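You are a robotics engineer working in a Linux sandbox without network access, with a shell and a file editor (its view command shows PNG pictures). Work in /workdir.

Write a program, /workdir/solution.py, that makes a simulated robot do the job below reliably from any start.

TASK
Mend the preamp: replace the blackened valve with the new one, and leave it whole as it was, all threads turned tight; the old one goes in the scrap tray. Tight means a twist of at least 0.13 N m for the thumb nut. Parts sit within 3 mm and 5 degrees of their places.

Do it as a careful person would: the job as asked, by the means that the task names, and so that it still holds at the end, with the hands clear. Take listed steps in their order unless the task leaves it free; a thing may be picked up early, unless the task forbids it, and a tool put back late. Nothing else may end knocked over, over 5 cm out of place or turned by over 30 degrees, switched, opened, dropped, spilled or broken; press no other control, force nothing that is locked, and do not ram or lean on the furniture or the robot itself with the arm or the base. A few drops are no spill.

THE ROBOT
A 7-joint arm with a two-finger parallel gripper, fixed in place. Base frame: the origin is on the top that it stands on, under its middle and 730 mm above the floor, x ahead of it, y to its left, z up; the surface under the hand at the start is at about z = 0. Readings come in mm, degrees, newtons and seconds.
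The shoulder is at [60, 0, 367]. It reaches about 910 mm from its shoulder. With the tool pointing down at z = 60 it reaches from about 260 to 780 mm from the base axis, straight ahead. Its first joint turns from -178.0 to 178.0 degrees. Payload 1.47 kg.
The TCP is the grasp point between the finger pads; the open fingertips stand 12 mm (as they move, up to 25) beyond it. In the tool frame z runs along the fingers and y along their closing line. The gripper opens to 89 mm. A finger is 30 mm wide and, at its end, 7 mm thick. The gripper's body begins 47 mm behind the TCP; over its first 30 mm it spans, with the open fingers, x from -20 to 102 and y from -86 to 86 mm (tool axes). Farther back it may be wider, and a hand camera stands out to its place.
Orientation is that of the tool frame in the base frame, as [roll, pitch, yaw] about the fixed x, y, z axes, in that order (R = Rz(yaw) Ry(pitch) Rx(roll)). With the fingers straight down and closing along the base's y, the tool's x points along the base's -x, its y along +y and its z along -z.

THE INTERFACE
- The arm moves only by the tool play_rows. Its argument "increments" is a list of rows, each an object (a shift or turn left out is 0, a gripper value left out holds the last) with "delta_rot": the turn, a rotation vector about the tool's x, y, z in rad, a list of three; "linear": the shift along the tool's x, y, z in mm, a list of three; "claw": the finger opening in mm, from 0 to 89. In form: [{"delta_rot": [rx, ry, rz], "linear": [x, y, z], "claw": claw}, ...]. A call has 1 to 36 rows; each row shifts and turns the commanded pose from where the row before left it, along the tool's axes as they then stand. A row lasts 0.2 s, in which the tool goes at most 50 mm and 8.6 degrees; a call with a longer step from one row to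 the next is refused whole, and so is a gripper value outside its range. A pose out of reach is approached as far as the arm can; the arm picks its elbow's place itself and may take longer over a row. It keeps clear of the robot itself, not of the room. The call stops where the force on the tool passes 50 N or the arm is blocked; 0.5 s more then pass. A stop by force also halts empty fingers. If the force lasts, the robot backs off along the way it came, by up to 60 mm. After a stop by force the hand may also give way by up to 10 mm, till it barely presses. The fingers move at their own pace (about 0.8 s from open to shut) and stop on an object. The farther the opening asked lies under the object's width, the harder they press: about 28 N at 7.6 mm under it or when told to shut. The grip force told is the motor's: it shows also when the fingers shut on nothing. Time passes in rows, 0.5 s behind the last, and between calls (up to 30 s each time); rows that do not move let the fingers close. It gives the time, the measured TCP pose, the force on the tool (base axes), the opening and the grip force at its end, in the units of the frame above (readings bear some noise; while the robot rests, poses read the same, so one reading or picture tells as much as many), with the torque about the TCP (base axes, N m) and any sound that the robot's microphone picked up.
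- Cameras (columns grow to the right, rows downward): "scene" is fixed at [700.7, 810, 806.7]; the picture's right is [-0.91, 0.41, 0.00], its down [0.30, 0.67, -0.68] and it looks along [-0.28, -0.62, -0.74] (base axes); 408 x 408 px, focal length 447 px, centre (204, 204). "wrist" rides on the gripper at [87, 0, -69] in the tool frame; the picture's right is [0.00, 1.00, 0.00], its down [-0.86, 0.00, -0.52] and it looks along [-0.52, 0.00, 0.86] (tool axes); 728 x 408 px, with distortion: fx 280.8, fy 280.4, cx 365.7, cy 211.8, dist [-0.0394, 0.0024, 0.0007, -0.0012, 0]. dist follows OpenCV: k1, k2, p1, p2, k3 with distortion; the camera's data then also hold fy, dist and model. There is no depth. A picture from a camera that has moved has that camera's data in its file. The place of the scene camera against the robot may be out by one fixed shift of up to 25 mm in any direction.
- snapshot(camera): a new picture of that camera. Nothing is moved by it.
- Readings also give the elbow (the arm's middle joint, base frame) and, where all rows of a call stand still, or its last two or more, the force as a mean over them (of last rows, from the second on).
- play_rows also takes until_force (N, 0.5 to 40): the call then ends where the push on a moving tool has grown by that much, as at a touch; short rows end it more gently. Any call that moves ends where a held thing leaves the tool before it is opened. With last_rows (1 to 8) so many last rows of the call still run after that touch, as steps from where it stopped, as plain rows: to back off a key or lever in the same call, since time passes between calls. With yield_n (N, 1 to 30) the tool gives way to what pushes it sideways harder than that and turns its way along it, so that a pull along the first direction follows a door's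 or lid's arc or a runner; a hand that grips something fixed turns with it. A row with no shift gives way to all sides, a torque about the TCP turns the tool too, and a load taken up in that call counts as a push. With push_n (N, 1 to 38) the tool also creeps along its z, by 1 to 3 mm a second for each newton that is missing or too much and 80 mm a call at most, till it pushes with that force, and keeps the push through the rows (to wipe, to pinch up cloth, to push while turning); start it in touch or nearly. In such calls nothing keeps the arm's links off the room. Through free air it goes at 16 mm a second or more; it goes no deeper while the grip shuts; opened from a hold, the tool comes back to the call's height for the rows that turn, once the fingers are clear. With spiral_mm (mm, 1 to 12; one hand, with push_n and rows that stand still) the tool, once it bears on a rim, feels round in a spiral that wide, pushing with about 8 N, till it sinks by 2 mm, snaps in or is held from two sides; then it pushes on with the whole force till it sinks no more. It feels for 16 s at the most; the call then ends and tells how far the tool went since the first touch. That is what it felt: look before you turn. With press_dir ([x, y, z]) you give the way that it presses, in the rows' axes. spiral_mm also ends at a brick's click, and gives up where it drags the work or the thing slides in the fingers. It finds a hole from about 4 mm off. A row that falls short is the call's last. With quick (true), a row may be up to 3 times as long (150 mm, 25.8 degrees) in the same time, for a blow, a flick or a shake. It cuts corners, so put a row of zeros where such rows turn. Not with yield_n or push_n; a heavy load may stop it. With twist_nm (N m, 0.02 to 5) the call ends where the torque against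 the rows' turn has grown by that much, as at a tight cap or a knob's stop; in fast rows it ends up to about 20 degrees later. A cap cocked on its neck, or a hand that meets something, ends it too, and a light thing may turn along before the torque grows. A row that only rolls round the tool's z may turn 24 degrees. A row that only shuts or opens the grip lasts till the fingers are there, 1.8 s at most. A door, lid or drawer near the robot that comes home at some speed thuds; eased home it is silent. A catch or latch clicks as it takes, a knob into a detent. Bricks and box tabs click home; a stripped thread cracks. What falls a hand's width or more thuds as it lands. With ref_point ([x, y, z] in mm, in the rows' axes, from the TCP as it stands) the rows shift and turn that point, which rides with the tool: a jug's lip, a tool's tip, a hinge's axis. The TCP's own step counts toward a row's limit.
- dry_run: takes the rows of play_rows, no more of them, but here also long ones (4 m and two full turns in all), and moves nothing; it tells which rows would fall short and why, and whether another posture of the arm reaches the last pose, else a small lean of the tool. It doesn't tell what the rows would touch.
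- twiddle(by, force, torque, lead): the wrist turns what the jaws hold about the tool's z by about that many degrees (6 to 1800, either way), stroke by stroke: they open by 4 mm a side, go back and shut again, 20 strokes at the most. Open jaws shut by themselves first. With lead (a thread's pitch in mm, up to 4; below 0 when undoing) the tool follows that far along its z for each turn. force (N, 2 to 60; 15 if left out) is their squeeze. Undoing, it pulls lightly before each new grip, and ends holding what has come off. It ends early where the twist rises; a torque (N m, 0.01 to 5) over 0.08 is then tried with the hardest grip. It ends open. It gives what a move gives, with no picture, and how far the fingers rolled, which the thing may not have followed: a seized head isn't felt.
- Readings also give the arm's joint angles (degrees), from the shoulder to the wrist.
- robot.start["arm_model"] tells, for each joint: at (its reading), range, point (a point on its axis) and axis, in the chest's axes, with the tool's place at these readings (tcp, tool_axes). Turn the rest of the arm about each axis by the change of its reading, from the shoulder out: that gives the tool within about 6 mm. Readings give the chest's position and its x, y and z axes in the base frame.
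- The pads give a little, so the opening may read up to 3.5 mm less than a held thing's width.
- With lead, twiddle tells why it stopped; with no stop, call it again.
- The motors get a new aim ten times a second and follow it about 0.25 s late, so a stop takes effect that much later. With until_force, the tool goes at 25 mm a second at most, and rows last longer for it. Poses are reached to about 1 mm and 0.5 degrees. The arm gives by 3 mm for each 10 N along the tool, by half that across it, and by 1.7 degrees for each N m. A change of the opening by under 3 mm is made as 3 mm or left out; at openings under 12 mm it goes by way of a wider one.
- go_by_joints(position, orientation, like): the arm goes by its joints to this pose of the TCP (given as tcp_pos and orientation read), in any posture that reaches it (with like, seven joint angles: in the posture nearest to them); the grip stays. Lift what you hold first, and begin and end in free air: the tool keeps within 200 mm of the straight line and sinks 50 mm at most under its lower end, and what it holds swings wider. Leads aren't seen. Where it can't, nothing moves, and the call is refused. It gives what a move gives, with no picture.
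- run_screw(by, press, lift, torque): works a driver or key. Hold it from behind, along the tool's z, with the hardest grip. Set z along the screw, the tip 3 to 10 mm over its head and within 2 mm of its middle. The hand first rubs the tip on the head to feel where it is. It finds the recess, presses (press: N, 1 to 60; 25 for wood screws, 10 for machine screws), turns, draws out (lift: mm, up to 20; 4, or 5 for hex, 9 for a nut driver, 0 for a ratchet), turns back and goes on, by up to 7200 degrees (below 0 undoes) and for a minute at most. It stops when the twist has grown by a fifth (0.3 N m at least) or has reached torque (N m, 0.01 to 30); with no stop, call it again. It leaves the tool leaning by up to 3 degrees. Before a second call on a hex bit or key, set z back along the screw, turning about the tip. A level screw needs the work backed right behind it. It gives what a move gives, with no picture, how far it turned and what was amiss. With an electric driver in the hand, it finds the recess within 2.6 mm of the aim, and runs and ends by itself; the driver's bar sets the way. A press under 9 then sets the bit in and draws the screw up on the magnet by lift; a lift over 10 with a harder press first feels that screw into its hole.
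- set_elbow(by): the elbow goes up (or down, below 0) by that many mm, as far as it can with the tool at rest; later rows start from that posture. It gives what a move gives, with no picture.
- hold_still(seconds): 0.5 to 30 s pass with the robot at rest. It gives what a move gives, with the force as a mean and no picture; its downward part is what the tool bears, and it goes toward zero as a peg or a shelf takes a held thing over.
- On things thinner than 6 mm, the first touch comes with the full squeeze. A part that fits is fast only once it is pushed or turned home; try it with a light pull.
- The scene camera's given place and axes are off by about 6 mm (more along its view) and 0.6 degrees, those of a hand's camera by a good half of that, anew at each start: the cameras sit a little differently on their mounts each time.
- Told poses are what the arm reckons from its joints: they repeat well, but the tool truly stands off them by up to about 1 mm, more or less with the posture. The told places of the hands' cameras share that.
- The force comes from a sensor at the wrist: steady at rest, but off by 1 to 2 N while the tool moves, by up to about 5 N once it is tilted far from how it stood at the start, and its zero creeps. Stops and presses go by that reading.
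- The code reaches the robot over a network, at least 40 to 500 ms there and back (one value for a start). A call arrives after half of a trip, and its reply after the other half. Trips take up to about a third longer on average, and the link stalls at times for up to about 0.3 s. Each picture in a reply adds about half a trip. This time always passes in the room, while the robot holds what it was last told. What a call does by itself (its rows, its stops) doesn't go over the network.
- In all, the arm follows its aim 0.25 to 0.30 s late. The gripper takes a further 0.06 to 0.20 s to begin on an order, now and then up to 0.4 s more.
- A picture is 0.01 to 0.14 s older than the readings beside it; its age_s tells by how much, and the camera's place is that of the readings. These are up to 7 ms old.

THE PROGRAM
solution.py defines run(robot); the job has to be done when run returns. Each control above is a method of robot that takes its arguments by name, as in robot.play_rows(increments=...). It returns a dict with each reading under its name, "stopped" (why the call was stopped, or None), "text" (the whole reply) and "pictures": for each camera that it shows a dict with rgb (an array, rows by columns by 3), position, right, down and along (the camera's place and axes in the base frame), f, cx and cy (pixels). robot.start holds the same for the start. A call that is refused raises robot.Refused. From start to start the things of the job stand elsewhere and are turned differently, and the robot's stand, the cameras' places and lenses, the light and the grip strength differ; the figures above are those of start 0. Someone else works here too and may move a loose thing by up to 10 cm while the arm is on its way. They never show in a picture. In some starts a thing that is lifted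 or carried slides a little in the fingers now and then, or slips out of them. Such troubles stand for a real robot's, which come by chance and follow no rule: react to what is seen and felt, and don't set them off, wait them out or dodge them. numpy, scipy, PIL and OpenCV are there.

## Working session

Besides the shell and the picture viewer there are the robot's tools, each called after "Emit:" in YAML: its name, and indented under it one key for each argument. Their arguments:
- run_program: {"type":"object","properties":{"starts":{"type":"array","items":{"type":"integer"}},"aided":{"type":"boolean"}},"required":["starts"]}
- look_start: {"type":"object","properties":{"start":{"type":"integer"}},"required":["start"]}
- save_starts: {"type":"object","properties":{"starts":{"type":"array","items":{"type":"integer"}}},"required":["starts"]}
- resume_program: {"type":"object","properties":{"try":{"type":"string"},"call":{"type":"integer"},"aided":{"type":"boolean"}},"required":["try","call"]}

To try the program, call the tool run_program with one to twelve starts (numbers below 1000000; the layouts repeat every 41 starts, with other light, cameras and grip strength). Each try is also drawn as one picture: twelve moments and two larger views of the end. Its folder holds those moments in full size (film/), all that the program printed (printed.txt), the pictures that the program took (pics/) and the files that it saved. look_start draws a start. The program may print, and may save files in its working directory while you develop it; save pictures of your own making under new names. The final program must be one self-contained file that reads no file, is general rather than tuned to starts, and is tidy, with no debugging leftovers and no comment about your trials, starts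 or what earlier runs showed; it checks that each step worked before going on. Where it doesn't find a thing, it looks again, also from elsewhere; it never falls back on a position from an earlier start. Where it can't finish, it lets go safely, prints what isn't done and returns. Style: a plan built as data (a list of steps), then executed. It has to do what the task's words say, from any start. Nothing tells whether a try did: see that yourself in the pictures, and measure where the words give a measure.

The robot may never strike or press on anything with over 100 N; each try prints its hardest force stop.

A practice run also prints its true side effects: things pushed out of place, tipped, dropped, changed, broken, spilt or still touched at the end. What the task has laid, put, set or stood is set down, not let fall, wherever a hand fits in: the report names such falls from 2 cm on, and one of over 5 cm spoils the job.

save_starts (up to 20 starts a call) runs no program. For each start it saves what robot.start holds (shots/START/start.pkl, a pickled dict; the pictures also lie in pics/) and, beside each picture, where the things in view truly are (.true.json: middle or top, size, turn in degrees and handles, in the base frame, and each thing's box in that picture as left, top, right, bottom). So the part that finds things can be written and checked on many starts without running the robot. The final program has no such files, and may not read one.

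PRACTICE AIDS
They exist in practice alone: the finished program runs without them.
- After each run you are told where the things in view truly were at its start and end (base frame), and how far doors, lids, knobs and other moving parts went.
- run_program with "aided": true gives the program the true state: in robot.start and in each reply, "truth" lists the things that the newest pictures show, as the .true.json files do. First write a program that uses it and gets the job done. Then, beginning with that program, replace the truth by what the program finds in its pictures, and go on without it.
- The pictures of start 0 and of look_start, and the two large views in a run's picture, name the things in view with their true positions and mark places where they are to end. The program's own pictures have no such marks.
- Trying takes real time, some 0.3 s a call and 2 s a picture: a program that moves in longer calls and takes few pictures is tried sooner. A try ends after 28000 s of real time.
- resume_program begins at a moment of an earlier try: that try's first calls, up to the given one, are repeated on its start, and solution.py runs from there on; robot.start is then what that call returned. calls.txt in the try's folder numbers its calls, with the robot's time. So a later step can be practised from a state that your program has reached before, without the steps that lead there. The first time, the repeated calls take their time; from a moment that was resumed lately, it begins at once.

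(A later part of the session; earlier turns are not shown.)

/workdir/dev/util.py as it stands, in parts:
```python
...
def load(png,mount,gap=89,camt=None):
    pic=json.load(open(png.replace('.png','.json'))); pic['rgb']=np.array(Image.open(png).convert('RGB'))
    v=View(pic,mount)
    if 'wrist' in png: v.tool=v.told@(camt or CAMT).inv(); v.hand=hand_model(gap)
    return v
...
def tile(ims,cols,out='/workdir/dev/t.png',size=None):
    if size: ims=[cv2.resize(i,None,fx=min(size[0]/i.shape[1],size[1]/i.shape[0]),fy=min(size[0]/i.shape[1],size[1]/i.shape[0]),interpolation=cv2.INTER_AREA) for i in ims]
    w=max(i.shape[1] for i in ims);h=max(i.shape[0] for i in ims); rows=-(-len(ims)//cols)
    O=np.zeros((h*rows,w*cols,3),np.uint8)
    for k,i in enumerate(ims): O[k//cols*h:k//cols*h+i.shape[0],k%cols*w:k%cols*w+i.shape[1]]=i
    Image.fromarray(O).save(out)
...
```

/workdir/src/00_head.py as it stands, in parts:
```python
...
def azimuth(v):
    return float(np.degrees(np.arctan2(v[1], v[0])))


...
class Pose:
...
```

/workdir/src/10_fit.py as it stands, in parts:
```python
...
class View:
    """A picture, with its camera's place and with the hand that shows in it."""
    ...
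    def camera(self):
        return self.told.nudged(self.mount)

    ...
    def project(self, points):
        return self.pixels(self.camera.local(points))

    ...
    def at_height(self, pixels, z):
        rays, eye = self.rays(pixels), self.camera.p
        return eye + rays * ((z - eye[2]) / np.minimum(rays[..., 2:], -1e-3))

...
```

```bash
cd /workdir; cat dev/util.py; cat dev/xlib.py; cat dev/geo1.py; cat dev/reach.py; cat dev/tile.py
```

```text
import glob,json,pickle,sys,os,numpy as np,cv2
from PIL import Image
def source(): return ''.join(open(f).read() for f in sorted(glob.glob('/workdir/src/*.py')))
exec(compile(source(),'/workdir/solution.py','exec'),globals())
CAMT=Pose(vec(87.6,0.0,-69.4),np.column_stack([vec(0,1,0),vec(-0.857,0,-0.515),vec(-0.515,0,0.857)]))
def load(png,mount,gap=89,camt=None):
    pic=json.load(open(png.replace('.png','.json'))); pic['rgb']=np.array(Image.open(png).convert('RGB'))
    v=View(pic,mount)
    if 'wrist' in png: v.tool=v.told@(camt or CAMT).inv(); v.hand=hand_model(gap)
    return v
def overlay(v,items,sc=3,crop=None,others=()):
    im=cv2.resize(np.clip(v.rgb*1.25,0,255).astype(np.uint8),None,fx=sc,fy=sc,interpolation=cv2.INTER_CUBIC)
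    al=[]
    for m,pose in items:
        eye=pose.local(v.camera.p); P,T=m.edges(eye); W=pose(P)
        k=v.shows(W)&~m.hides(eye,P)
        for o,w in others: k&=~o.hides(w.local(v.camera.p),w.local(W),1.0)
        uv=(v.project(W[k])+0.5)*sc-0.5; al.append(uv)
        for u in uv: cv2.circle(im,(int(round(u[0]*16)),int(round(u[1]*16))),16,(0,255,255),-1,cv2.LINE_AA,4)
    if crop=='auto':
        al=np.vstack(al)
        if len(al):
            lo=np.maximum(al.min(0)-30,0).astype(int); hi=(al.max(0)+30).astype(int); im=im[lo[1]:hi[1],lo[0]:hi[0]]
    elif crop: im=im[crop[1]*sc:crop[3]*sc,crop[0]*sc:crop[2]*sc]
    return im
def tile(ims,cols,out='/workdir/dev/t.png',size=None):
    if size: ims=[cv2.resize(i,None,fx=min(size[0]/i.shape[1],size[1]/i.shape[0]),fy=min(size[0]/i.shape[1],size[1]/i.shape[0]),interpolation=cv2.INTER_AREA) for i in ims]
    w=max(i.shape[1] for i in ims);h=max(i.shape[0] for i in ims); rows=-(-len(ims)//cols)
    O=np.zeros((h*rows,w*cols,3),np.uint8)
    for k,i in enumerate(ims): O[k//cols*h:k//cols*h+i.shape[0],k%cols*w:k%cols*w+i.shape[1]]=i
    Image.fromarray(O).save(out)
np.set_printoptions(precision=2,suppress=True,linewidth=170)
import numpy as np, cv2, pickle, json
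from scipy.spatial.transform import Rotation as Rot
def unit(v): v=np.asarray(v,float); return v/np.linalg.norm(v)
def Rz(d): return Rot.from_euler('z',d,degrees=True).as_matrix()
def Ry(d): return Rot.from_euler('y',d,degrees=True).as_matrix()
def Rx(d): return Rot.from_euler('x',d,degrees=True).as_matrix()
def down(az):
    "tool x toward azimuth az"
    x=np.array([np.cos(np.radians(az)),np.sin(np.radians(az)),0]); z=np.array([0,0,-1.]); return np.c_[x,np.cross(z,x),z]
class A:
    def __init__(s,robot):
        s.r=robot; s.take(robot.start); s.n=0; s.truth=[]; s.seen(robot.start); s.log=[]
    def seen(s,o):
        t=o.get('truth')
        if t is not None: s.rawtruth=t
    def take(s,o):
        s.o=o; s.p=np.array(o['tcp_pos'],float); s.R=Rot.from_euler('xyz',o['orientation'],degrees=True).as_matrix(); return o
    def show(s,tag=''):
        o=s.o; print(tag,'t',o['t'],'p',o['tcp_pos'],'o',o['orientation'],'F',o['wrist_force'],'M',o['moment'],'gap',o['finger_gap'],o['grasp_force'],'q',o['joint angles'],'STOP' if o['stopped'] else '',o['stopped'] or '')
    def rows(s,p,R,step=40,rstep=8,claw=None):
        p0,R0=s.p,s.R
        rv=Rot.from_matrix(R0.T@R).as_rotvec()
        n=int(max(1,np.ceil(np.linalg.norm(p-p0)/step),np.ceil(np.degrees(np.linalg.norm(rv))/rstep)))
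        out=[]
        for i in range(n):
            Ri=R0@Rot.from_rotvec(rv*i/n).as_matrix()
            r={'linear':(Ri.T@(p-p0)/n).tolist(),'delta_rot':(rv/n).tolist()}
            if claw is not None: r['claw']=claw
            out.append(r)
        return out
    def move(s,p,R=None,step=40,rstep=8,claw=None,**kw):
        p=np.array(p,float); R=s.R if R is None else R
        rows=s.rows(p,R,step,rstep,claw)
        for k in range(0,len(rows),36):
            o=s.take(s.r.play_rows(increments=rows[k:k+36],**kw))
            if o['stopped']: break
        return o
    def joints(s,p,R,like=None):
        kw={} if like is None else {'like':list(like)}
        return s.take(s.r.go_by_joints(position=[float(x) for x in p],orientation=Rot.from_matrix(R).as_euler('xyz',degrees=True).tolist(),**kw))
    def claw(s,c,n=1):
        return s.take(s.r.play_rows(increments=[{'claw':c}]*n))
    def snap(s,cam='wrist',tag=''):
        o=s.r.snapshot(camera=cam); s.seen(o)
        s.log.append((tag,o)); s.n+=1
        return o['pictures'][cam]
    def save(s): pickle.dump(s.log,open('log.pkl','wb'))
    def lookpose(s,target,az,elev,dist):
        "camera at azimuth az, elevation elev from target; camera side of tool up/outward"
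        a=-np.array([np.cos(np.radians(elev))*np.cos(np.radians(az)),np.cos(np.radians(elev))*np.sin(np.radians(az)),np.sin(np.radians(elev))])
        return a
class B(A):
    "tracks the commanded pose"
    def __init__(s,robot):
        super().__init__(robot); s.sync()
    def sync(s): s.cp,s.cR=s.p.copy(),s.R.copy()
    def move(s,p,R=None,step=40,rstep=8,claw=None,tail=0,**kw):
        p=np.array(p,float); R=s.cR if R is None else R
        s.p,s.R=s.cp,s.cR
        rows=s.rows(p,R,step,rstep,claw)+[{}]*tail
        for k in range(0,len(rows),36):
            o=s.take(s.r.play_rows(increments=rows[k:k+36],**kw))
            if o['stopped']: s.sync(); return o
        s.cp,s.cR=p,R
        return o
    def joints(s,p,R,like=None):
        o=super().joints(p,R,like); s.cp,s.cR=np.array(p,float),R; return o
    def err(s,tag=''):
        print(tag,'e',np.round(s.p-s.cp,1),np.round(np.degrees(Rot.from_matrix(s.R@s.cR.T).as_rotvec()),2),s.o['joint angles'],s.o['t'])
    def spin(s,deg,dz=0,step=24,**kw):
        n=int(np.ceil(abs(deg)/step))
        o=s.take(s.r.play_rows(increments=[{'delta_rot':[0,0,float(np.radians(deg/n))*0.9999],'linear':[0,0,dz/n]}]*n,**kw))
        if o['stopped']: s.sync()
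        else: s.cp=s.cp+s.cR[:,2]*dz; s.cR=s.cR@Rz(deg*0.9999)
        return o
    def tr(s,*names):
        for t in s.rawtruth:
            if t['name'] in names and 'centre' in t: print('   ',t['name'],t['centre'],t['yaw'],t['tilt'])
    def extra(s): 
        x=s.o['text'].split('chest axes')[1].split('\n',1)
        if len(x)>1: print('   >>',x[1].replace('\n',' | '))
    def sh(a,t):
        o=a.o; x=o['text'].split('chest axes')[1].split('\n')[1:]
        print(t,o['t'],o['tcp_pos'],o['orientation'],'F',o['wrist_force'],'M',o['moment'],o['finger_gap'],round(o['joint angles'][6]),' | '.join(l[:90] for l in x if not l.startswith('mean')))
from util import *
import util
from scipy.optimize import least_squares
R='/workdir/runs/'
D0=dict(cx=98,cy0=-37,cy1=73,ch=33,ph=18,pz=35,sx=30,qh=11.5,qz=36,hb=6.0,hs=5.7,rb=2.3,rs=1.9,ty0=-20,ty1=-26,tw=3,
 gx=96,gy=22,gz=105.4,gb=95.5,s0=11,sp=22,sw=2.6,sy=13,nx=82,nr=10,nz=118.5,nb=105.5,hr=2.7,pr=5.5,pt=103,st=115,sr=2.5)
def build(D,state):
    d=type('D',(),D); m=Model(); tags=[]
    def tag(n): tags.extend([n]*(len(m.points)-len(tags)))
    def L(a,b,n): m.line(a,b,np.linalg.norm(vec(*a)-vec(*b))/(n+.5))
    def O(x0,x1,y0,y1,z,nx,ny): L((x0,y0,z),(x1,y0,z),nx);L((x0,y1,z),(x1,y1,z),nx);L((x0,y0,z),(x0,y1,z),ny);L((x1,y0,z),(x1,y1,z),ny)
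    O(-d.cx,d.cx,d.cy0,d.cy1,d.ch,30,18); tag('chassis'); m.box(-d.cx,d.cx,d.cy0,d.cy1,0,d.ch).box(-38,38,36,66,0,76)
    for s in(-1,1):
        x=s*d.sx; O(x-d.ph,x+d.ph,-d.ph,d.ph,d.pz,8,8); tag('plate')
        L((x,d.ty0,d.ch),(x-d.tw,d.ty1,d.ch),2);L((x,d.ty0,d.ch),(x+d.tw,d.ty1,d.ch),2);L((x-d.tw,d.ty1,d.ch),(x+d.tw,d.ty1,d.ch),2); tag('tri')
        if s==1 and 'empty' in state:
            O(x-d.qh,x+d.qh,-d.qh,d.qh,d.qz,6,6); tag('ceramic')
            for t in(-1,1): m.ring(x+t*d.hb,-d.hb,d.qz,d.rb,8).ring(x+t*d.hs,d.hs,d.qz,d.rs,8)
            tag('holes')
        else: m.drum(x,0,36,98,16)
        m.drum(s*d.nx,0,d.ch,d.pt,d.pr,outline=8)
    if 'guard' in state:
        O(-d.gx,d.gx,-d.gy,d.gy,d.gz,30,8); L((-d.gx,-d.gy,d.gb),(d.gx,-d.gy,d.gb),30);L((-d.gx,d.gy,d.gb),(d.gx,d.gy,d.gb),30); tag('guard')
        m.box(-d.gx,d.gx,-d.gy,d.gy,d.gb,d.gz)
        for s in(-1,1):
            for k in range(3):
                x=s*(d.s0+k*d.sp); O(x-d.sw,x+d.sw,-d.sy,d.sy,d.gz,1,5)
        tag('slots')
    if 'nuts' in state:
        for s in(-1,1):
            m.ring(s*d.nx,0,d.nz,d.nr).ring(s*d.nx,0,d.nb+.1,d.nr).ring(s*d.nx,0,d.nz,d.hr,10).drum(s*d.nx,0,d.nb,d.nz,d.nr,outline=3)
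        tag('nuts')
    return m,tags
pics=[(f'005_start0/pics/{n}',89,'guard nuts',0) for n in('002','004','007','009','011','021')]+[('006_start0/pics/026',60,'guard nuts',0),('006_start0/pics/037',0,'guard nuts',0),('006_start0/pics/042',50,'guard nuts',0),('006_start0/pics/045',50,'guard nuts',0)]
pics+=[('010_start0/pics/144',40,'guard',1),('010_start0/pics/146',65,'guard',1),('010_start0/pics/134',20,'guard',1)]+[(f'010_start0/pics/{n}',89,'',1) for n in(168,170,172,175,177,179,181,183)]+[(f'011_start0/pics/{n}',45,'empty',2) for n in (256,259,261)]
mount=np.zeros(6); mount[2]=-5
V=[load(R+p[0]+'_wrist.png',mount,p[1]) for p in pics]
poses=[flat_pose((537.7,379),-113.8),flat_pose((537,379.3),-113.3),flat_pose((537,379.3),-113.3)]
if __name__=='__main__':
  keys=[k for k in D0 if k not in('cx','gx','st','sr','pt','gz')]; D=dict(D0)
  x=np.r_[[D[k] for k in keys],mount,np.ravel([[*p.p[:2],p.yaw] for p in poses]),0,0,np.zeros(6*len(V))]; x0=x.copy(); n=len(keys)
  def setx(x):
    D.update(zip(keys,x[:n]))
    for i,v in enumerate(V): v.mount=x[n:n+6]+x[n+17+6*i:n+23+6*i]*POSE_SLACK; v.centre=vec(365.7,211.8)+x[n+15:n+17]
    return [flat_pose(x[n+6+3*i:],x[n+8+3*i]) for i in range(3)],{s:build(D,s) for s in set(p[2] for p in pics)}
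  for span in (8,6,4,3,2,2,1.5,1.5,1.5):
    ps,ms=setx(x); obs=[]
    for v,p in zip(V,pics):
        m=ms[p[2]][0]; A=ps[p[3]]; eye=A.local(v.camera.p); P,T=m.edges(eye); k=np.where(v.shows(A(P),span+2)&~m.hides(eye,P))[0]
        uv=v.project(A(P[k])); t=unit(v.project(A(P[k]+.01*T[k]))-uv); nn=t[:,::-1]*(1,-1); off,st=find_edges(v,uv,nn,span)
        obs.append((k,uv+nn*off[:,None],nn,np.sqrt(np.clip((st-.15)/.6,0,1)),len(P)))
    def res(x):
        ps,ms=setx(x); r=[]
        for v,p,(k,q,nn,w,N) in zip(V,pics,obs):
            A=ps[p[3]]; P,T=ms[p[2]][0].edges(A.local(v.camera.p)); r.append(w*((v.project(A(P[np.minimum(k,len(P)-1)]))-q)*nn).sum(1)/(0.25*span))
        return np.concatenate(r+[(x[:n]-x0[:n])/(0.2 if span>5 else 2),x[n+15:]*1.0])
    r=res(x); J=np.stack([(res(x+1e-5*e)-r)/1e-5 for e in np.eye(len(x))],1); N=len(r)-len(x)+15; d=np.zeros(len(x))
    for it in range(5):
        w=1/(1+(r+J@d)**2); w[N:]=1; d=-np.linalg.solve(J.T@(J*w[:,None]),J.T@(w*r))
    x=x+d
    print(span,np.median(np.abs(res(x)[:N]))*.25*span,x[n+15:n+17],x[n:n+3],x[n+3:n+6]*57.3,x[n+6:n+15])
  print({k:round(float(v),2) for k,v in D.items()}); print(x[n+17:].reshape(-1,6).std(0)*POSE_SLACK*[1,1,1,57,57,57])
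  ps,ms=setx(x)
  tile([overlay(V[i],[(ms[pics[i][2]][0],ps[pics[i][3]])],crop='auto') for i in (2,11,17,22)],2,size=(950,600))
  pickle.dump((x[n:n+6],D),open('geo1.pkl','wb'))
import pickle,json,numpy as np
for i in range(41):
    S=pickle.load(open(f'shots/{i}/start.pkl','rb')); m=S['arm_model']
    P=np.array(m['point']); sh=P[1]+S['chest position']
    T={}
    for c in('scene','wrist'):
        for t in json.load(open(f'shots/{i}/pics/000_{c}.true.json'))['things']:
            T.setdefault(t['name'],{})[tuple(t.get('centre',t.get('top')))]=t
    d=lambda p:int(np.hypot(*(np.array(p[:2])-sh[:2])))
    az=lambda p:np.degrees(np.arctan2(p[1]-sh[1],p[0]-sh[0]))
    sp=[t for p,t in T['valve'].items() if p[2]<30][0]
    print(i,np.round(sh),'nuts',[d(p) for p in T['thumb nut']],'V2',[d(p) for p in T['blackened valve']],'spare',d(sp['centre']),'axis rel',int((sp['yaw']-90-az(sp['centre'])+180)%360-180),'tray',d(list(T['scrap tray'])[0]), 'yawrel',int((list(T['valve preamp'].values())[0]['yaw']-az(list(T['valve preamp'])[0])+180)%360-180), 'L',np.round(np.linalg.norm(np.diff(np.r_[P,[m['tcp']]],axis=0),axis=1)).astype(int) if i<3 else '')
for t in T.values(): pass
import glob
seen=set()
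for f in glob.glob('shots/*/pics/*.true.json'):
    for t in json.load(open(f))['things']:
        k=(t['name'],tuple(t['size']))
        if k not in seen: seen.add(k); print(t['name'],t['size'],t.get('tilt'),t.get('foot_top_z'))
import sys,numpy as np
from PIL import Image, ImageDraw
# tile.py out cols scale [crop=x0,y0,x1,y1] files
out,cols,sc=sys.argv[1],int(sys.argv[2]),float(sys.argv[3]); fs=sys.argv[4:]
crop=None
if fs[0].startswith('crop='): crop=tuple(map(int,fs[0][5:].split(','))); fs=fs[1:]
ims=[]
for f in fs:
    im=Image.open(f).convert('RGB')
    if crop: im=im.crop(crop)
    im=im.resize((int(im.width*sc),int(im.height*sc)),Image.LANCZOS)
    ImageDraw.Draw(im).text((3,3),'/'.join(f.split('/')[-3:]).replace('pics/','').replace('_wrist.png',''),fill=(255,255,0)); ims.append(im)
w=max(i.width for i in ims);h=max(i.height for i in ims)
rows=-(-len(ims)//cols)
O=Image.new('RGB',(w*cols,h*rows))
for k,im in enumerate(ims): O.paste(im,(k%cols*w,k//cols*h))
O.save(out)
```

View /workdir/start0/pics/000_scene.png

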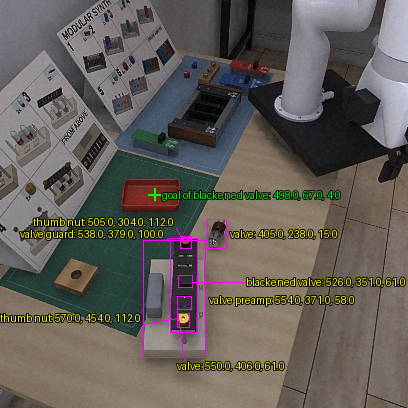

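View /workdir/dev/m0.png

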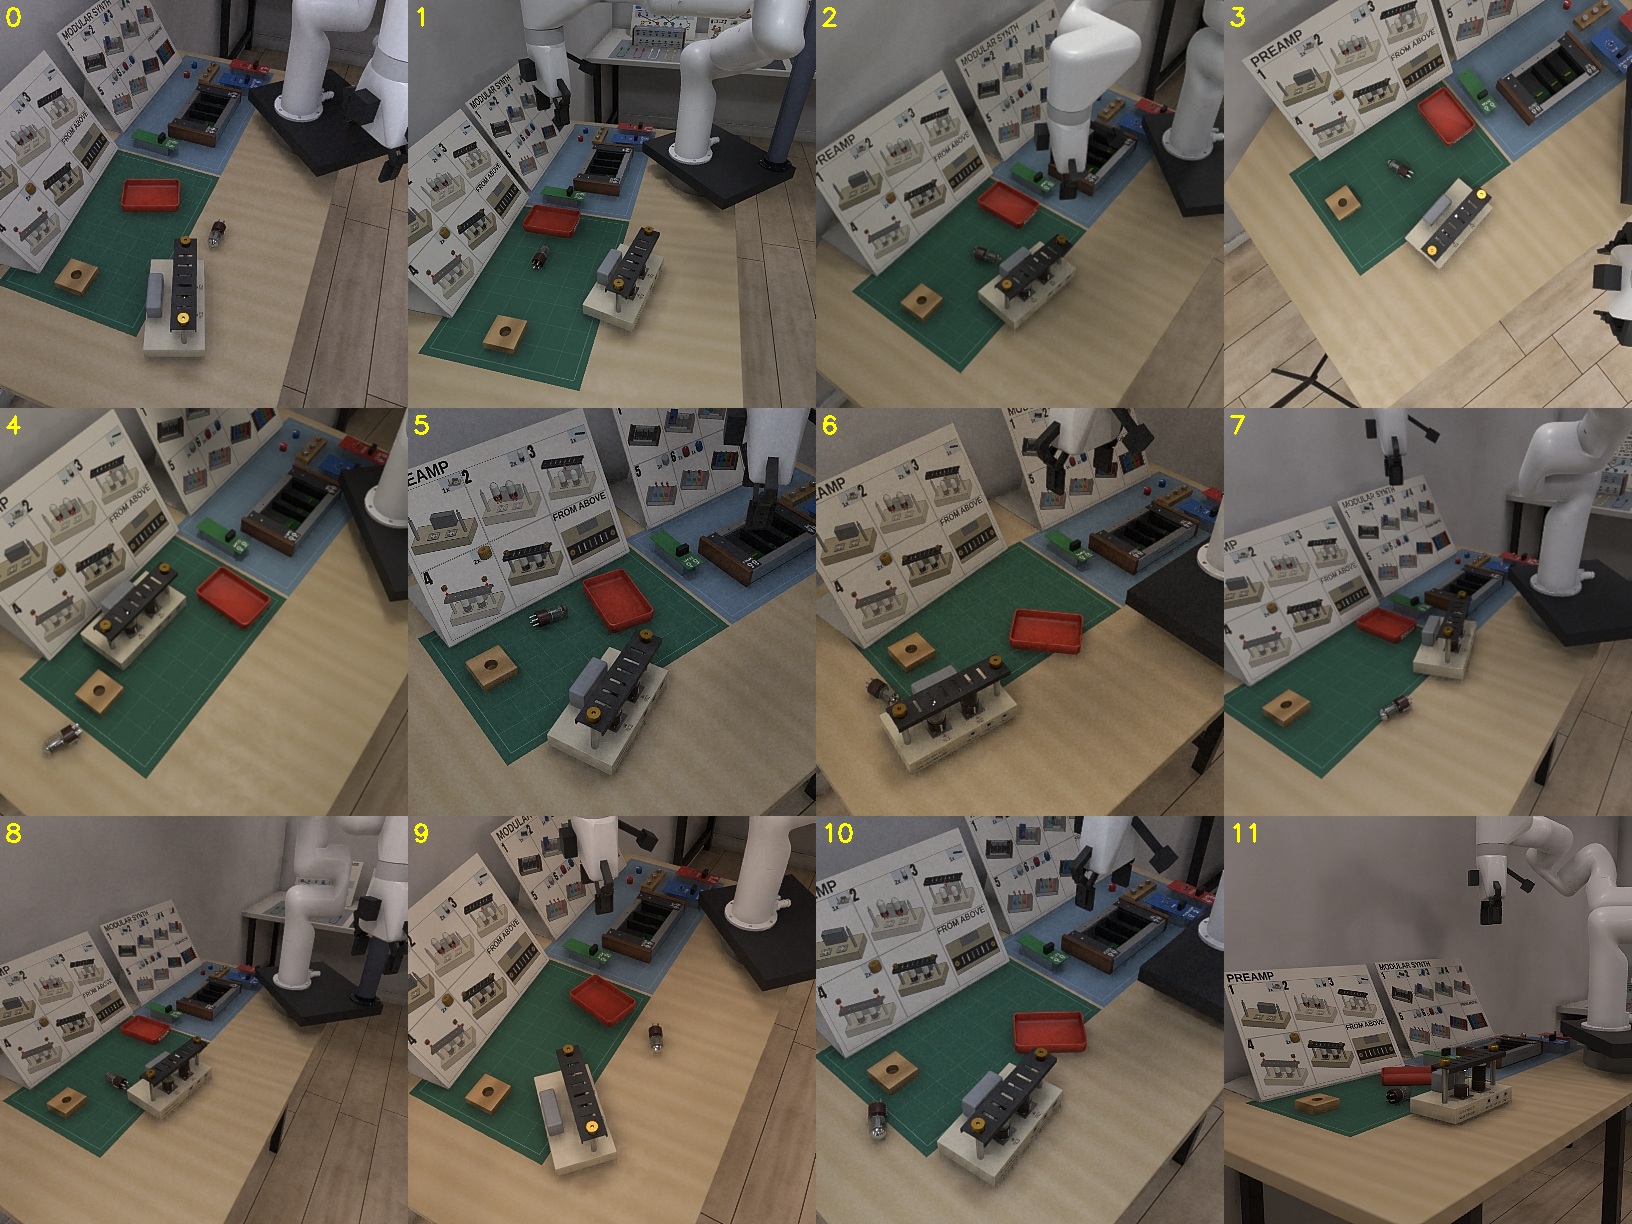

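```bash
cd /workdir; python dev/reach.py; python -c "
import pickle
S=pickle.load(open('shots/0/start.pkl','rb')); print(S['arm_model']); print(S['text']); print(S.keys())"; cat shots/0/pics/000_scene.true.json | head -c 3000
```

```text
0 [ 60.   0. 367.] nuts [682, 538] V2 [583] spare 419 axis rel -2 tray 443 yawrel -150 L [  0 293  53 351   0 123 150]
1 [ 60.  -0. 367.] nuts [546, 382] V2 [434] spare 516 axis rel -159 tray 436 yawrel -178 L [  0 293  53 351   0 123 150]
2 [ 60.   0. 367.] nuts [638, 474] V2 [526] spare 585 axis rel 114 tray 475 yawrel -176 L [  0 293  52 351   0 123 150]
3 [ 60.   0. 367.] nuts [626, 473] V2 [521] spare 630 axis rel -55 tray 507 yawrel -156 L 
4 [ 60.   0. 367.] nuts [660, 516] V2 [560] spare 817 axis rel -16 tray 389 yawrel -150 L 
5 [ 60.   0. 367.] nuts [734, 597] V2 [639] spare 718 axis rel -175 tray 589 yawrel -146 L 
6 [ 60.   0. 367.] nuts [690, 526] V2 [578] spare 695 axis rel 108 tray 374 yawrel -174 L 
7 [ 60.  -0. 367.] nuts [367, 255] V2 [284] spare 523 axis rel -18 tray 436 yawrel -131 L 
8 [ 60.  -0. 367.] nuts [641, 477] V2 [529] spare 658 axis rel -86 tray 507 yawrel -175 L 
9 [ 60.  -0. 367.] nuts [687, 595] V2 [621] spare 401 axis rel 23 tray 416 yawrel -123 L 
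10 [ 60.  -0. 367.] nuts [691, 531] V2 [581] spare 779 axis rel 55 tray 426 yawrel -165 L 
11 [ 60.   0. 367.] nuts [622, 459] V2 [511] spare 619 axis rel -170 tray 536 yawrel -172 L 
12 [ 60.   0. 367.] nuts [708, 600] V2 [633] spare 678 axis rel -17 tray 484 yawrel 132 L 
13 [ 60.   0. 367.] nuts [654, 518] V2 [559] spare 606 axis rel -173 tray 452 yawrel 147 L 
14 [ 60.   0. 367.] nuts [548, 558] V2 [550] spare 769 axis rel -45 tray 507 yawrel -86 L 
15 [ 60.  -0. 367.] nuts [678, 519] V2 [569] spare 773 axis rel 0 tray 678 yawrel 166 L 
16 [ 60.  -0. 367.] nuts [678, 521] V2 [571] spare 464 axis rel -70 tray 663 yawrel -161 L 
17 [ 60.   0. 367.] nuts [569, 409] V2 [460] spare 622 axis rel -31 tray 436 yawrel -165 L 
18 [ 60.   0. 367.] nuts [643, 537] V2 [568] spare 835 axis rel 98 tray 693 yawrel -129 L 
19 [ 60.   0. 367.] nuts [454, 319] V2 [360] spare 678 axis rel 6 tray 484 yawrel -143 L 
20 [ 60.   0. 367.] nuts [619, 496] V2 [532] spare 741 axis rel 115 tray 585 yawrel -137 L 
21 [ 60.   0. 367.] nuts [657, 552] V2 [582] spare 456 axis rel -143 tray 419 yawrel -128 L 
22 [ 60.   0. 367.] nuts [629, 479] V2 [525] spare 786 axis rel -88 tray 475 yawrel -154 L 
23 [ 60.  -0. 367.] nuts [684, 532] V2 [579] spare 615 axis rel -11 tray 507 yawrel -155 L 
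24 [ 60.   0. 367.] nuts [703, 602] V2 [631] spare 638 axis rel -116 tray 428 yawrel -126 L 
25 [ 60.   0. 367.] nuts [640, 482] V2 [532] spare 742 axis rel 159 tray 301 yawrel 166 L 
26 [ 60.   0. 367.] nuts [533, 381] V2 [429] spare 700 axis rel -135 tray 522 yawrel -155 L 
27 [ 60.   0. 367.] nuts [595, 431] V2 [483] spare 451 axis rel 68 tray 400 yawrel -174 L 
28 [ 60.   0. 367.] nuts [652, 502] V2 [548] spare 826 axis rel 78 tray 601 yawrel 158 L 
29 [ 60.   0. 367.] nuts [673, 518] V2 [566] spare 764 axis rel 77 tray 559 yawrel -159 L 
30 [ 60.   0. 367.] nuts [480, 317] V2 [369] spare 807 axis rel -11 tray 589 yawrel 179 L 
31 [ 60.   0. 367.] nuts [639, 475] V2 [527] spare 617 axis rel -152 tray 452 yawrel 177 L 
32 [ 60.   0. 367.] nuts [715, 594] V2 [631] spare 660 axis rel 175 tray 509 yawrel -136 L 
33 [ 60.  -0. 367.] nuts [706, 556] V2 [602] spare 736 axis rel -95 tray 507 yawrel 157 L 
34 [ 60.   0. 367.] nuts [626, 462] V2 [514] spare 799 axis rel -52 tray 363 yawrel -176 L 
35 [ 60.   0. 367.] nuts [680, 519] V2 [569] spare 636 axis rel -67 tray 418 yawrel 170 L 
36 [ 60.   0. 367.] nuts [696, 631] V2 [647] spare 782 axis rel 106 tray 517 yawrel 113 L 
37 [ 60.   0. 367.] nuts [606, 448] V2 [498] spare 662 axis rel -1 tray 545 yawrel 165 L 
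38 [ 60.   0. 367.] nuts [651, 565] V2 [588] spare 435 axis rel 81 tray 627 yawrel 122 L 
39 [ 60.   0. 367.] nuts [713, 622] V2 [648] spare 784 axis rel 149 tray 585 yawrel -122 L 
40 [ 60.  -0. 367.] nuts [662, 514] V2 [560] spare 386 axis rel -159 tray 436 yawrel -152 L 
valve preamp [196.0, 110.0, 115.0] 0 [0.0, 115.0]
valve guard [192.0, 44.0, 10.0] 0 [95.0, 106.0]
valve [30.0, 30.0, 74.0] 0 [24.0, 98.0]
thumb nut [20.0, 19.0, 13.0] 0 [105.0, 118.0]
blackened valve [30.0, 30.0, 74.0] 0 [24.0, 98.0]
scrap tray [84.0, 129.0] None None
scrap tray [90.0, 135.0, 25.0] 0 [0.0, 25.0]
noise module [40.0, 128.0, 52.0] 0 [0.0, 52.0]
preamp leaflet [420.0, 193.0, 265.0] 0 [0.0, 265.0]
modular synth leaflet [420.0, 193.0, 265.0] 0 [0.0, 265.0]
modular synth case [238.0, 138.0, 44.0] 0 [0.0, 44.0]
valve block [64.0, 64.0, 20.0] 0 [0.0, 20.0]
screw block [108.0, 36.0, 16.0] 0 [0.0, 16.0]
{'at': [58.98, -3.18, 7.77, 119.7, 0.46, 63.48, -113.44], 'range': [[-175.0, 175.0], [-116.0, 118.0], [-175.0, 175.0], [-3.0, 181.0], [-175.0, 175.0], [-95.0, 178.0], [-175.0, 175.0]], 'point': [[60.0, 0.0, 0.0], [60.0, 0.0, 0.0], [51.6, -13.9, 292.6], [72.3, 34.3, 295.5], [207.6, 347.3, 211.7], [207.6, 347.3, 211.7], [237.8, 417.0, 114.6]], 'axis': [[0.0, 0.0, 1.0], [-0.857, 0.5154, 0.0], [-0.0286, -0.0475, 0.9985], [-0.9187, 0.3949, -0.0075], [0.3563, 0.8205, -0.447], [-0.9173, 0.3982, -0.0003], [0.0, -0.0007, -1.0]], 'slides': [False, False, False, False, False, False, False], 'tcp': [237.8, 416.9, -35.2], 'tool_axes': [[-1.0, 0.0004, 0.0], [0.0004, 1.0, -0.0006], [0.0, -0.0007, -1.0]]}
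t: 0.0
tcp_pos: [237.7, 416.9, 331.9]
orientation: [-180.0, 0.0, -180.0]
wrist_force: [0.0, 0.0, 0.0]
moment: [0.0, 0.0, 0.0]
finger_gap: 88.7
grasp_force: 0.1
joint angles: [59.0, -3.2, 7.8, 119.7, 0.5, 63.5, -113.4]
elbow: [72.0, 34.2, 662.0]
chest position: [-0.0, -0.0, 367.1]
chest axes: [[1.0, 0.0004, 0.0], [-0.0004, 1.0, 0.0], [0.0, 0.0, 1.0]]
dict_keys(['stopped', 'text', 't', 'tcp_pos', 'orientation', 'wrist_force', 'moment', 'finger_gap', 'grasp_force', 'joint angles', 'elbow', 'chest position', 'chest axes', 'pictures', 'arm_model'])
{"time_s": 0.0, "things": [{"name": "valve preamp", "centre": [554.0, 371.0, 58.0], "size": [196.0, 110.0, 115.0], "yaw": -114.0, "tilt": 0, "foot_top_z": [0.0, 115.0], "box": [143, 240, 205, 357]}, {"name": "valve guard", "centre": [538.0, 379.0, 100.0], "size": [192.0, 44.0, 10.0], "yaw": -114.0, "tilt": 0, "foot_top_z": [95.0, 106.0], "box": [170, 238, 197, 332]}, {"name": "valve", "centre": [550.0, 406.0, 61.0], "size": [30.0, 30.0, 74.0], "yaw": -114.0, "tilt": 0, "foot_top_z": [24.0, 98.0], "box": [177, 296, 191, 309]}, {"name": "valve", "centre": [405.0, 238.0, 15.0], "size": [30.0, 30.0, 74.0], "yaw": 122.0, "tilt": 92, "foot_top_z": [-4.0, 33.0], "box": [207, 219, 226, 248]}, {"name": "thumb nut", "centre": [570.0, 454.0, 112.0], "size": [20.0, 19.0, 13.0], "yaw": -114.0, "tilt": 0, "foot_top_z": [105.0, 118.0], "box": [177, 313, 189, 327]}, {"name": "thumb nut", "centre": [505.0, 304.0, 112.0], "size": [20.0, 19.0, 13.0], "yaw": -114.0, "tilt": 0, "foot_top_z": [105.0, 118.0], "box": [180, 236, 191, 248]}, {"name": "blackened valve", "centre": [526.0, 351.0, 61.0], "size": [30.0, 30.0, 74.0], "yaw": -114.0, "tilt": 0, "foot_top_z": [24.0, 98.0], "box": [178, 275, 192, 287]}, {"name": "scrap tray", "top": [498.0, 67.0, 4.0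], "size": [84.0, 129.0], "yaw": 67.0}]}
```

```bash
cd /workdir; python - <<'E'
import sys; sys.path.insert(0,'dev')
from util import *
ims=[]
for i in (11,1,7,10,6,8):
    S=pickle.load(open(f'shots/{i}/start.pkl','rb'))
    v=View(S['pictures']['scene'])
    T=Pose(np.array(S['tcp_pos']),Rotation.from_euler('xyz',S['orientation'],degrees=True).as_matrix())
    im=cv2.resize(np.clip(v.rgb*1.4,0,255).astype(np.uint8),None,fx=2,fy=2,interpolation=cv2.INTER_CUBIC)
    for p,c in (((0,0,0),(255,0,0)),((87,0,-69),(0,255,0)),((0,0,-150),(0,0,255))):
        u=v.project(T(p))*2+0.5; cv2.circle(im,tuple(int(x) for x in u),3,c,-1)
    ims.append(im[:520])
    print(i,S['tcp_pos'],S['orientation'],S['joint angles'])
tile(ims,2)
for i in range(41):
    S=pickle.load(open(f'shots/{i}/start.pkl','rb')); v=View(S['pictures']['scene'])
    c=v.at_height(v.centre,0.)
    T={}
    for cam in('scene','wrist'):
        for t in json.load(open(f'shots/{i}/pics/000_{cam}.true.json'))['things']:
            if t['name'] in('valve','thumb nut','scrap tray') : T[tuple(t.get('centre',t.get('top')))]=1
    a=[azimuth(np.array(p)-(60,0,0)) for p in T]; a0=azimuth(c-(60,0,0))
    print(i,c[:2].round(),round(a0),round(min(a)-a0),round(max(a)-a0),'|',v.camera.p.round(),round(azimuth(np.array(S['tcp_pos'])-(60,0,0))),S['tcp_pos'][2],np.round(S['joint angles']))
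E
```

```text
11 [375.8, 11.6, 382.6] [180.0, 0.2, 180.0] [76.0, -59.5, -47.8, 133.6, -39.9, 93.9, -136.5]
1 [461.5, -37.3, 312.6] [-180.0, 0.0, -179.9] [82.6, 61.5, -111.7, 126.9, 54.8, 88.6, 130.5]
7 [449.3, -110.7, 369.4] [180.0, -0.1, 180.0] [-101.2, -47.0, 63.6, 121.2, 41.0, 85.7, 128.9]
10 [171.9, 328.8, 303.1] [-180.0, 0.0, -180.0] [64.3, -22.5, 6.4, 143.0, 2.8, 59.3, -111.2]
6 [176.2, 332.5, 363.6] [-179.9, 0.2, -179.7] [63.4, -24.3, 6.4, 134.3, 2.6, 69.9, -111.9]
8 [135.7, 420.5, 362.5] [-179.9, 0.0, 180.0] [73.5, -9.3, 5.9, 121.0, 1.0, 68.3, -101.1]
0 [396. 136.] 22 -13 20 | [701. 810. 807.] 67 331.9 [  59.   -3.    8.  120.    0.   64. -113.]
1 [302. -25.] -6 1 41 | [769. 709. 687.] -5 312.6 [  83.   62. -112.  127.   55.   89.  130.]
2 [507.  52.] 7 2 30 | [ 634. 1010. 1042.] 36 309.2 [  26.    4.   11.  116.   -1.   61. -144.]
3 [568. 264.] 27 -23 11 | [542. 453. 966.] 63 326.9 [  58.   -1.    6.  118.    0.   63. -117.]
4 [496. 138.] 18 -6 10 | [586. 711. 893.] -27 307.9 [-30.  -2.   2. 123.   0.  60. 153.]
5 [634. 154.] 15 -1 25 | [538. 899. 770.] 34 332.7 [  29.   -3.    5.  119.    0.   64. -146.]
6 [324. 306.] 49 15 32 | [-285.  839.  733.] 71 363.6 [  63.  -24.    6.  134.    3.   70. -112.]
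7 [ 376. -134.] -23 18 54 | [552. 843. 582.] -16 369.4 [-101.  -47.   64.  121.   41.   86.  129.]
8 [367. -26.] -5 9 39 | [639. 964. 651.] 80 362.5 [  74.   -9.    6.  121.    1.   68. -101.]
9 [458. 129.] 18 -6 22 | [656. 788. 808.] 14 316.5 [  98.  -35.  -73.  125.  -36.   71. -138.]
10 [298. 394.] 59 11 28 | [-240.  982.  759.] 71 303.1 [  64.  -22.    6.  143.    3.   59. -111.]
11 [  389. -1063.] -73 84 112 | [ 683. 1405.  379.] 2 382.6 [  76.  -60.  -48.  134.  -40.   94. -136.]
12 [364. 139.] 25 -6 21 | [792. 863. 736.] 87 331.6 [ 80. -13.   6. 130.   2.  63. -95.]
13 [ 376. -392.] -51 5 42 | [895. 130. 729.] -71 357.9 [-74.  -6.   3. 119.   0.  68. 108.]
14 [679. 348.] 29 -25 10 | [-188.   81. 1086.] 1 303.8 [ -96.   57.  114.  134.  -50.   83. -137.]
15 [539. 226.] 25 -4 17 | [673. 937. 709.] 3 313.2 [ -86.   40.  104.  122.  -41.   74. -145.]
16 [632. 162.] 16 -3 19 | [ 478.  895. 1152.] -24 279.5 [-20.   5.  -5. 120.   0.  56. 156.]
17 [395. -91.] -15 20 50 | [634. 864. 613.] 63 349.4 [  55.  -19.    7.  132.    2.   67. -119.]
18 [367. 179.] 30 -12 18 | [814. 736. 879.] -6 334.8 [-93. -50.  67. 126.  45.  83. 136.]
19 [594. 350.] 33 -19 8 | [-112.   57.  679.] 46 302.6 [  42.  -22.    4.  142.    2.   59. -135.]
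20 [583. 349.] 34 -23 5 | [497. 380. 996.] 14 338.4 [  93.  -39.  -65.  126.  -36.   76. -136.]
21 [241. 244.] 53 -5 35 | [-242. 1444.  741.] 82 326.3 [ 77.   9.   6. 106.  -1.  65. -97.]
22 [851. 326.] 22 -14 19 | [-453.  413.  790.] 18 306.9 [  93.  -32.  -67.  130.  -32.   67. -136.]
23 [480.   5.] 1 3 29 | [706. 789. 636.] 52 367.5 [  45.  -10.    6.  121.    1.   69. -129.]
24 [395. 144.] 23 -12 18 | [787. 816. 798.] 62 347.2 [  54.  -28.    6.  140.    3.   68. -122.]
25 [415.  20.] 3 18 50 | [ 532. 1061.  604.] 72 287.6 [  65.   -6.    6.  131.    1.   56. -109.]
26 [526. 259.] 29 -13 12 | [312. 586. 944.] 47 299.9 [  44.  -23.    4.  144.    2.   59. -134.]
27 [484.  39.] 5 -5 36 | [533. 582. 780.] -19 364.3 [-104.  -46.   64.  122.   40.   84.  126.]
28 [416. 106.] 16 -1 34 | [ 768. 1226.  962.] 16 300.4 [  92.  -32.  -68.  131.  -33.   66. -138.]
29 [566.  47.] 5 9 33 | [604. 925. 704.] -1 316.4 [  87.   62. -112.  126.   55.   89.  135.]
30 [451.  20.] 3 10 26 | [719. 770. 794.] 11 314.0 [  90.  -37.  -67.  129.  -36.   71. -139.]
31 [ 419. -283.] -38 -8 27 | [1054.  216. 1121.] -25 342.7 [-49.  -8.  23. 122.   3.  65. 152.]
32 [455.  95.] 14 5 31 | [1002. 1529. 1114.] 50 286.4 [  43.  -14.    6.  138.    2.   55. -132.]
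33 [522. 118.] 14 -10 17 | [742. 726. 748.] 49 280.4 [  41.  -20.    8.  145.    3.   55. -133.]
34 [496.  30.] 4 11 47 | [ 509. 1350.  887.] 28 360.9 [  22.   -1.    6.  113.    0.   69. -152.]
35 [213. 289.] 62 3 32 | [-164. 1124.  657.] 106 299.7 [100.  11.   7. 109.  -2.  61. -73.]
36 [870. 340.] 23 -11 20 | [-85. 259. 663.] 8 350.4 [  91.  -44.  -65.  124.  -39.   80. -138.]
37 [446.  69.] 10 -3 28 | [534. 772. 865.] 79 301.7 [  72.  -10.    6.  132.    1.   58. -102.]
38 [530.  66.] 8 1 35 | [524. 822. 705.] -2 357.9 [  78.  -51.  -59.  128.  -42.   86. -144.]
39 [432.  27.] 4 6 34 | [898. 952. 572.] 41 341.5 [  34.    3.    7.  111.   -0.   66. -138.]
40 [541. -19.] -2 7 22 | [515. 609. 753.] 18 336.6 [  94.  -35.  -64.  127.  -33.   73. -134.]
```

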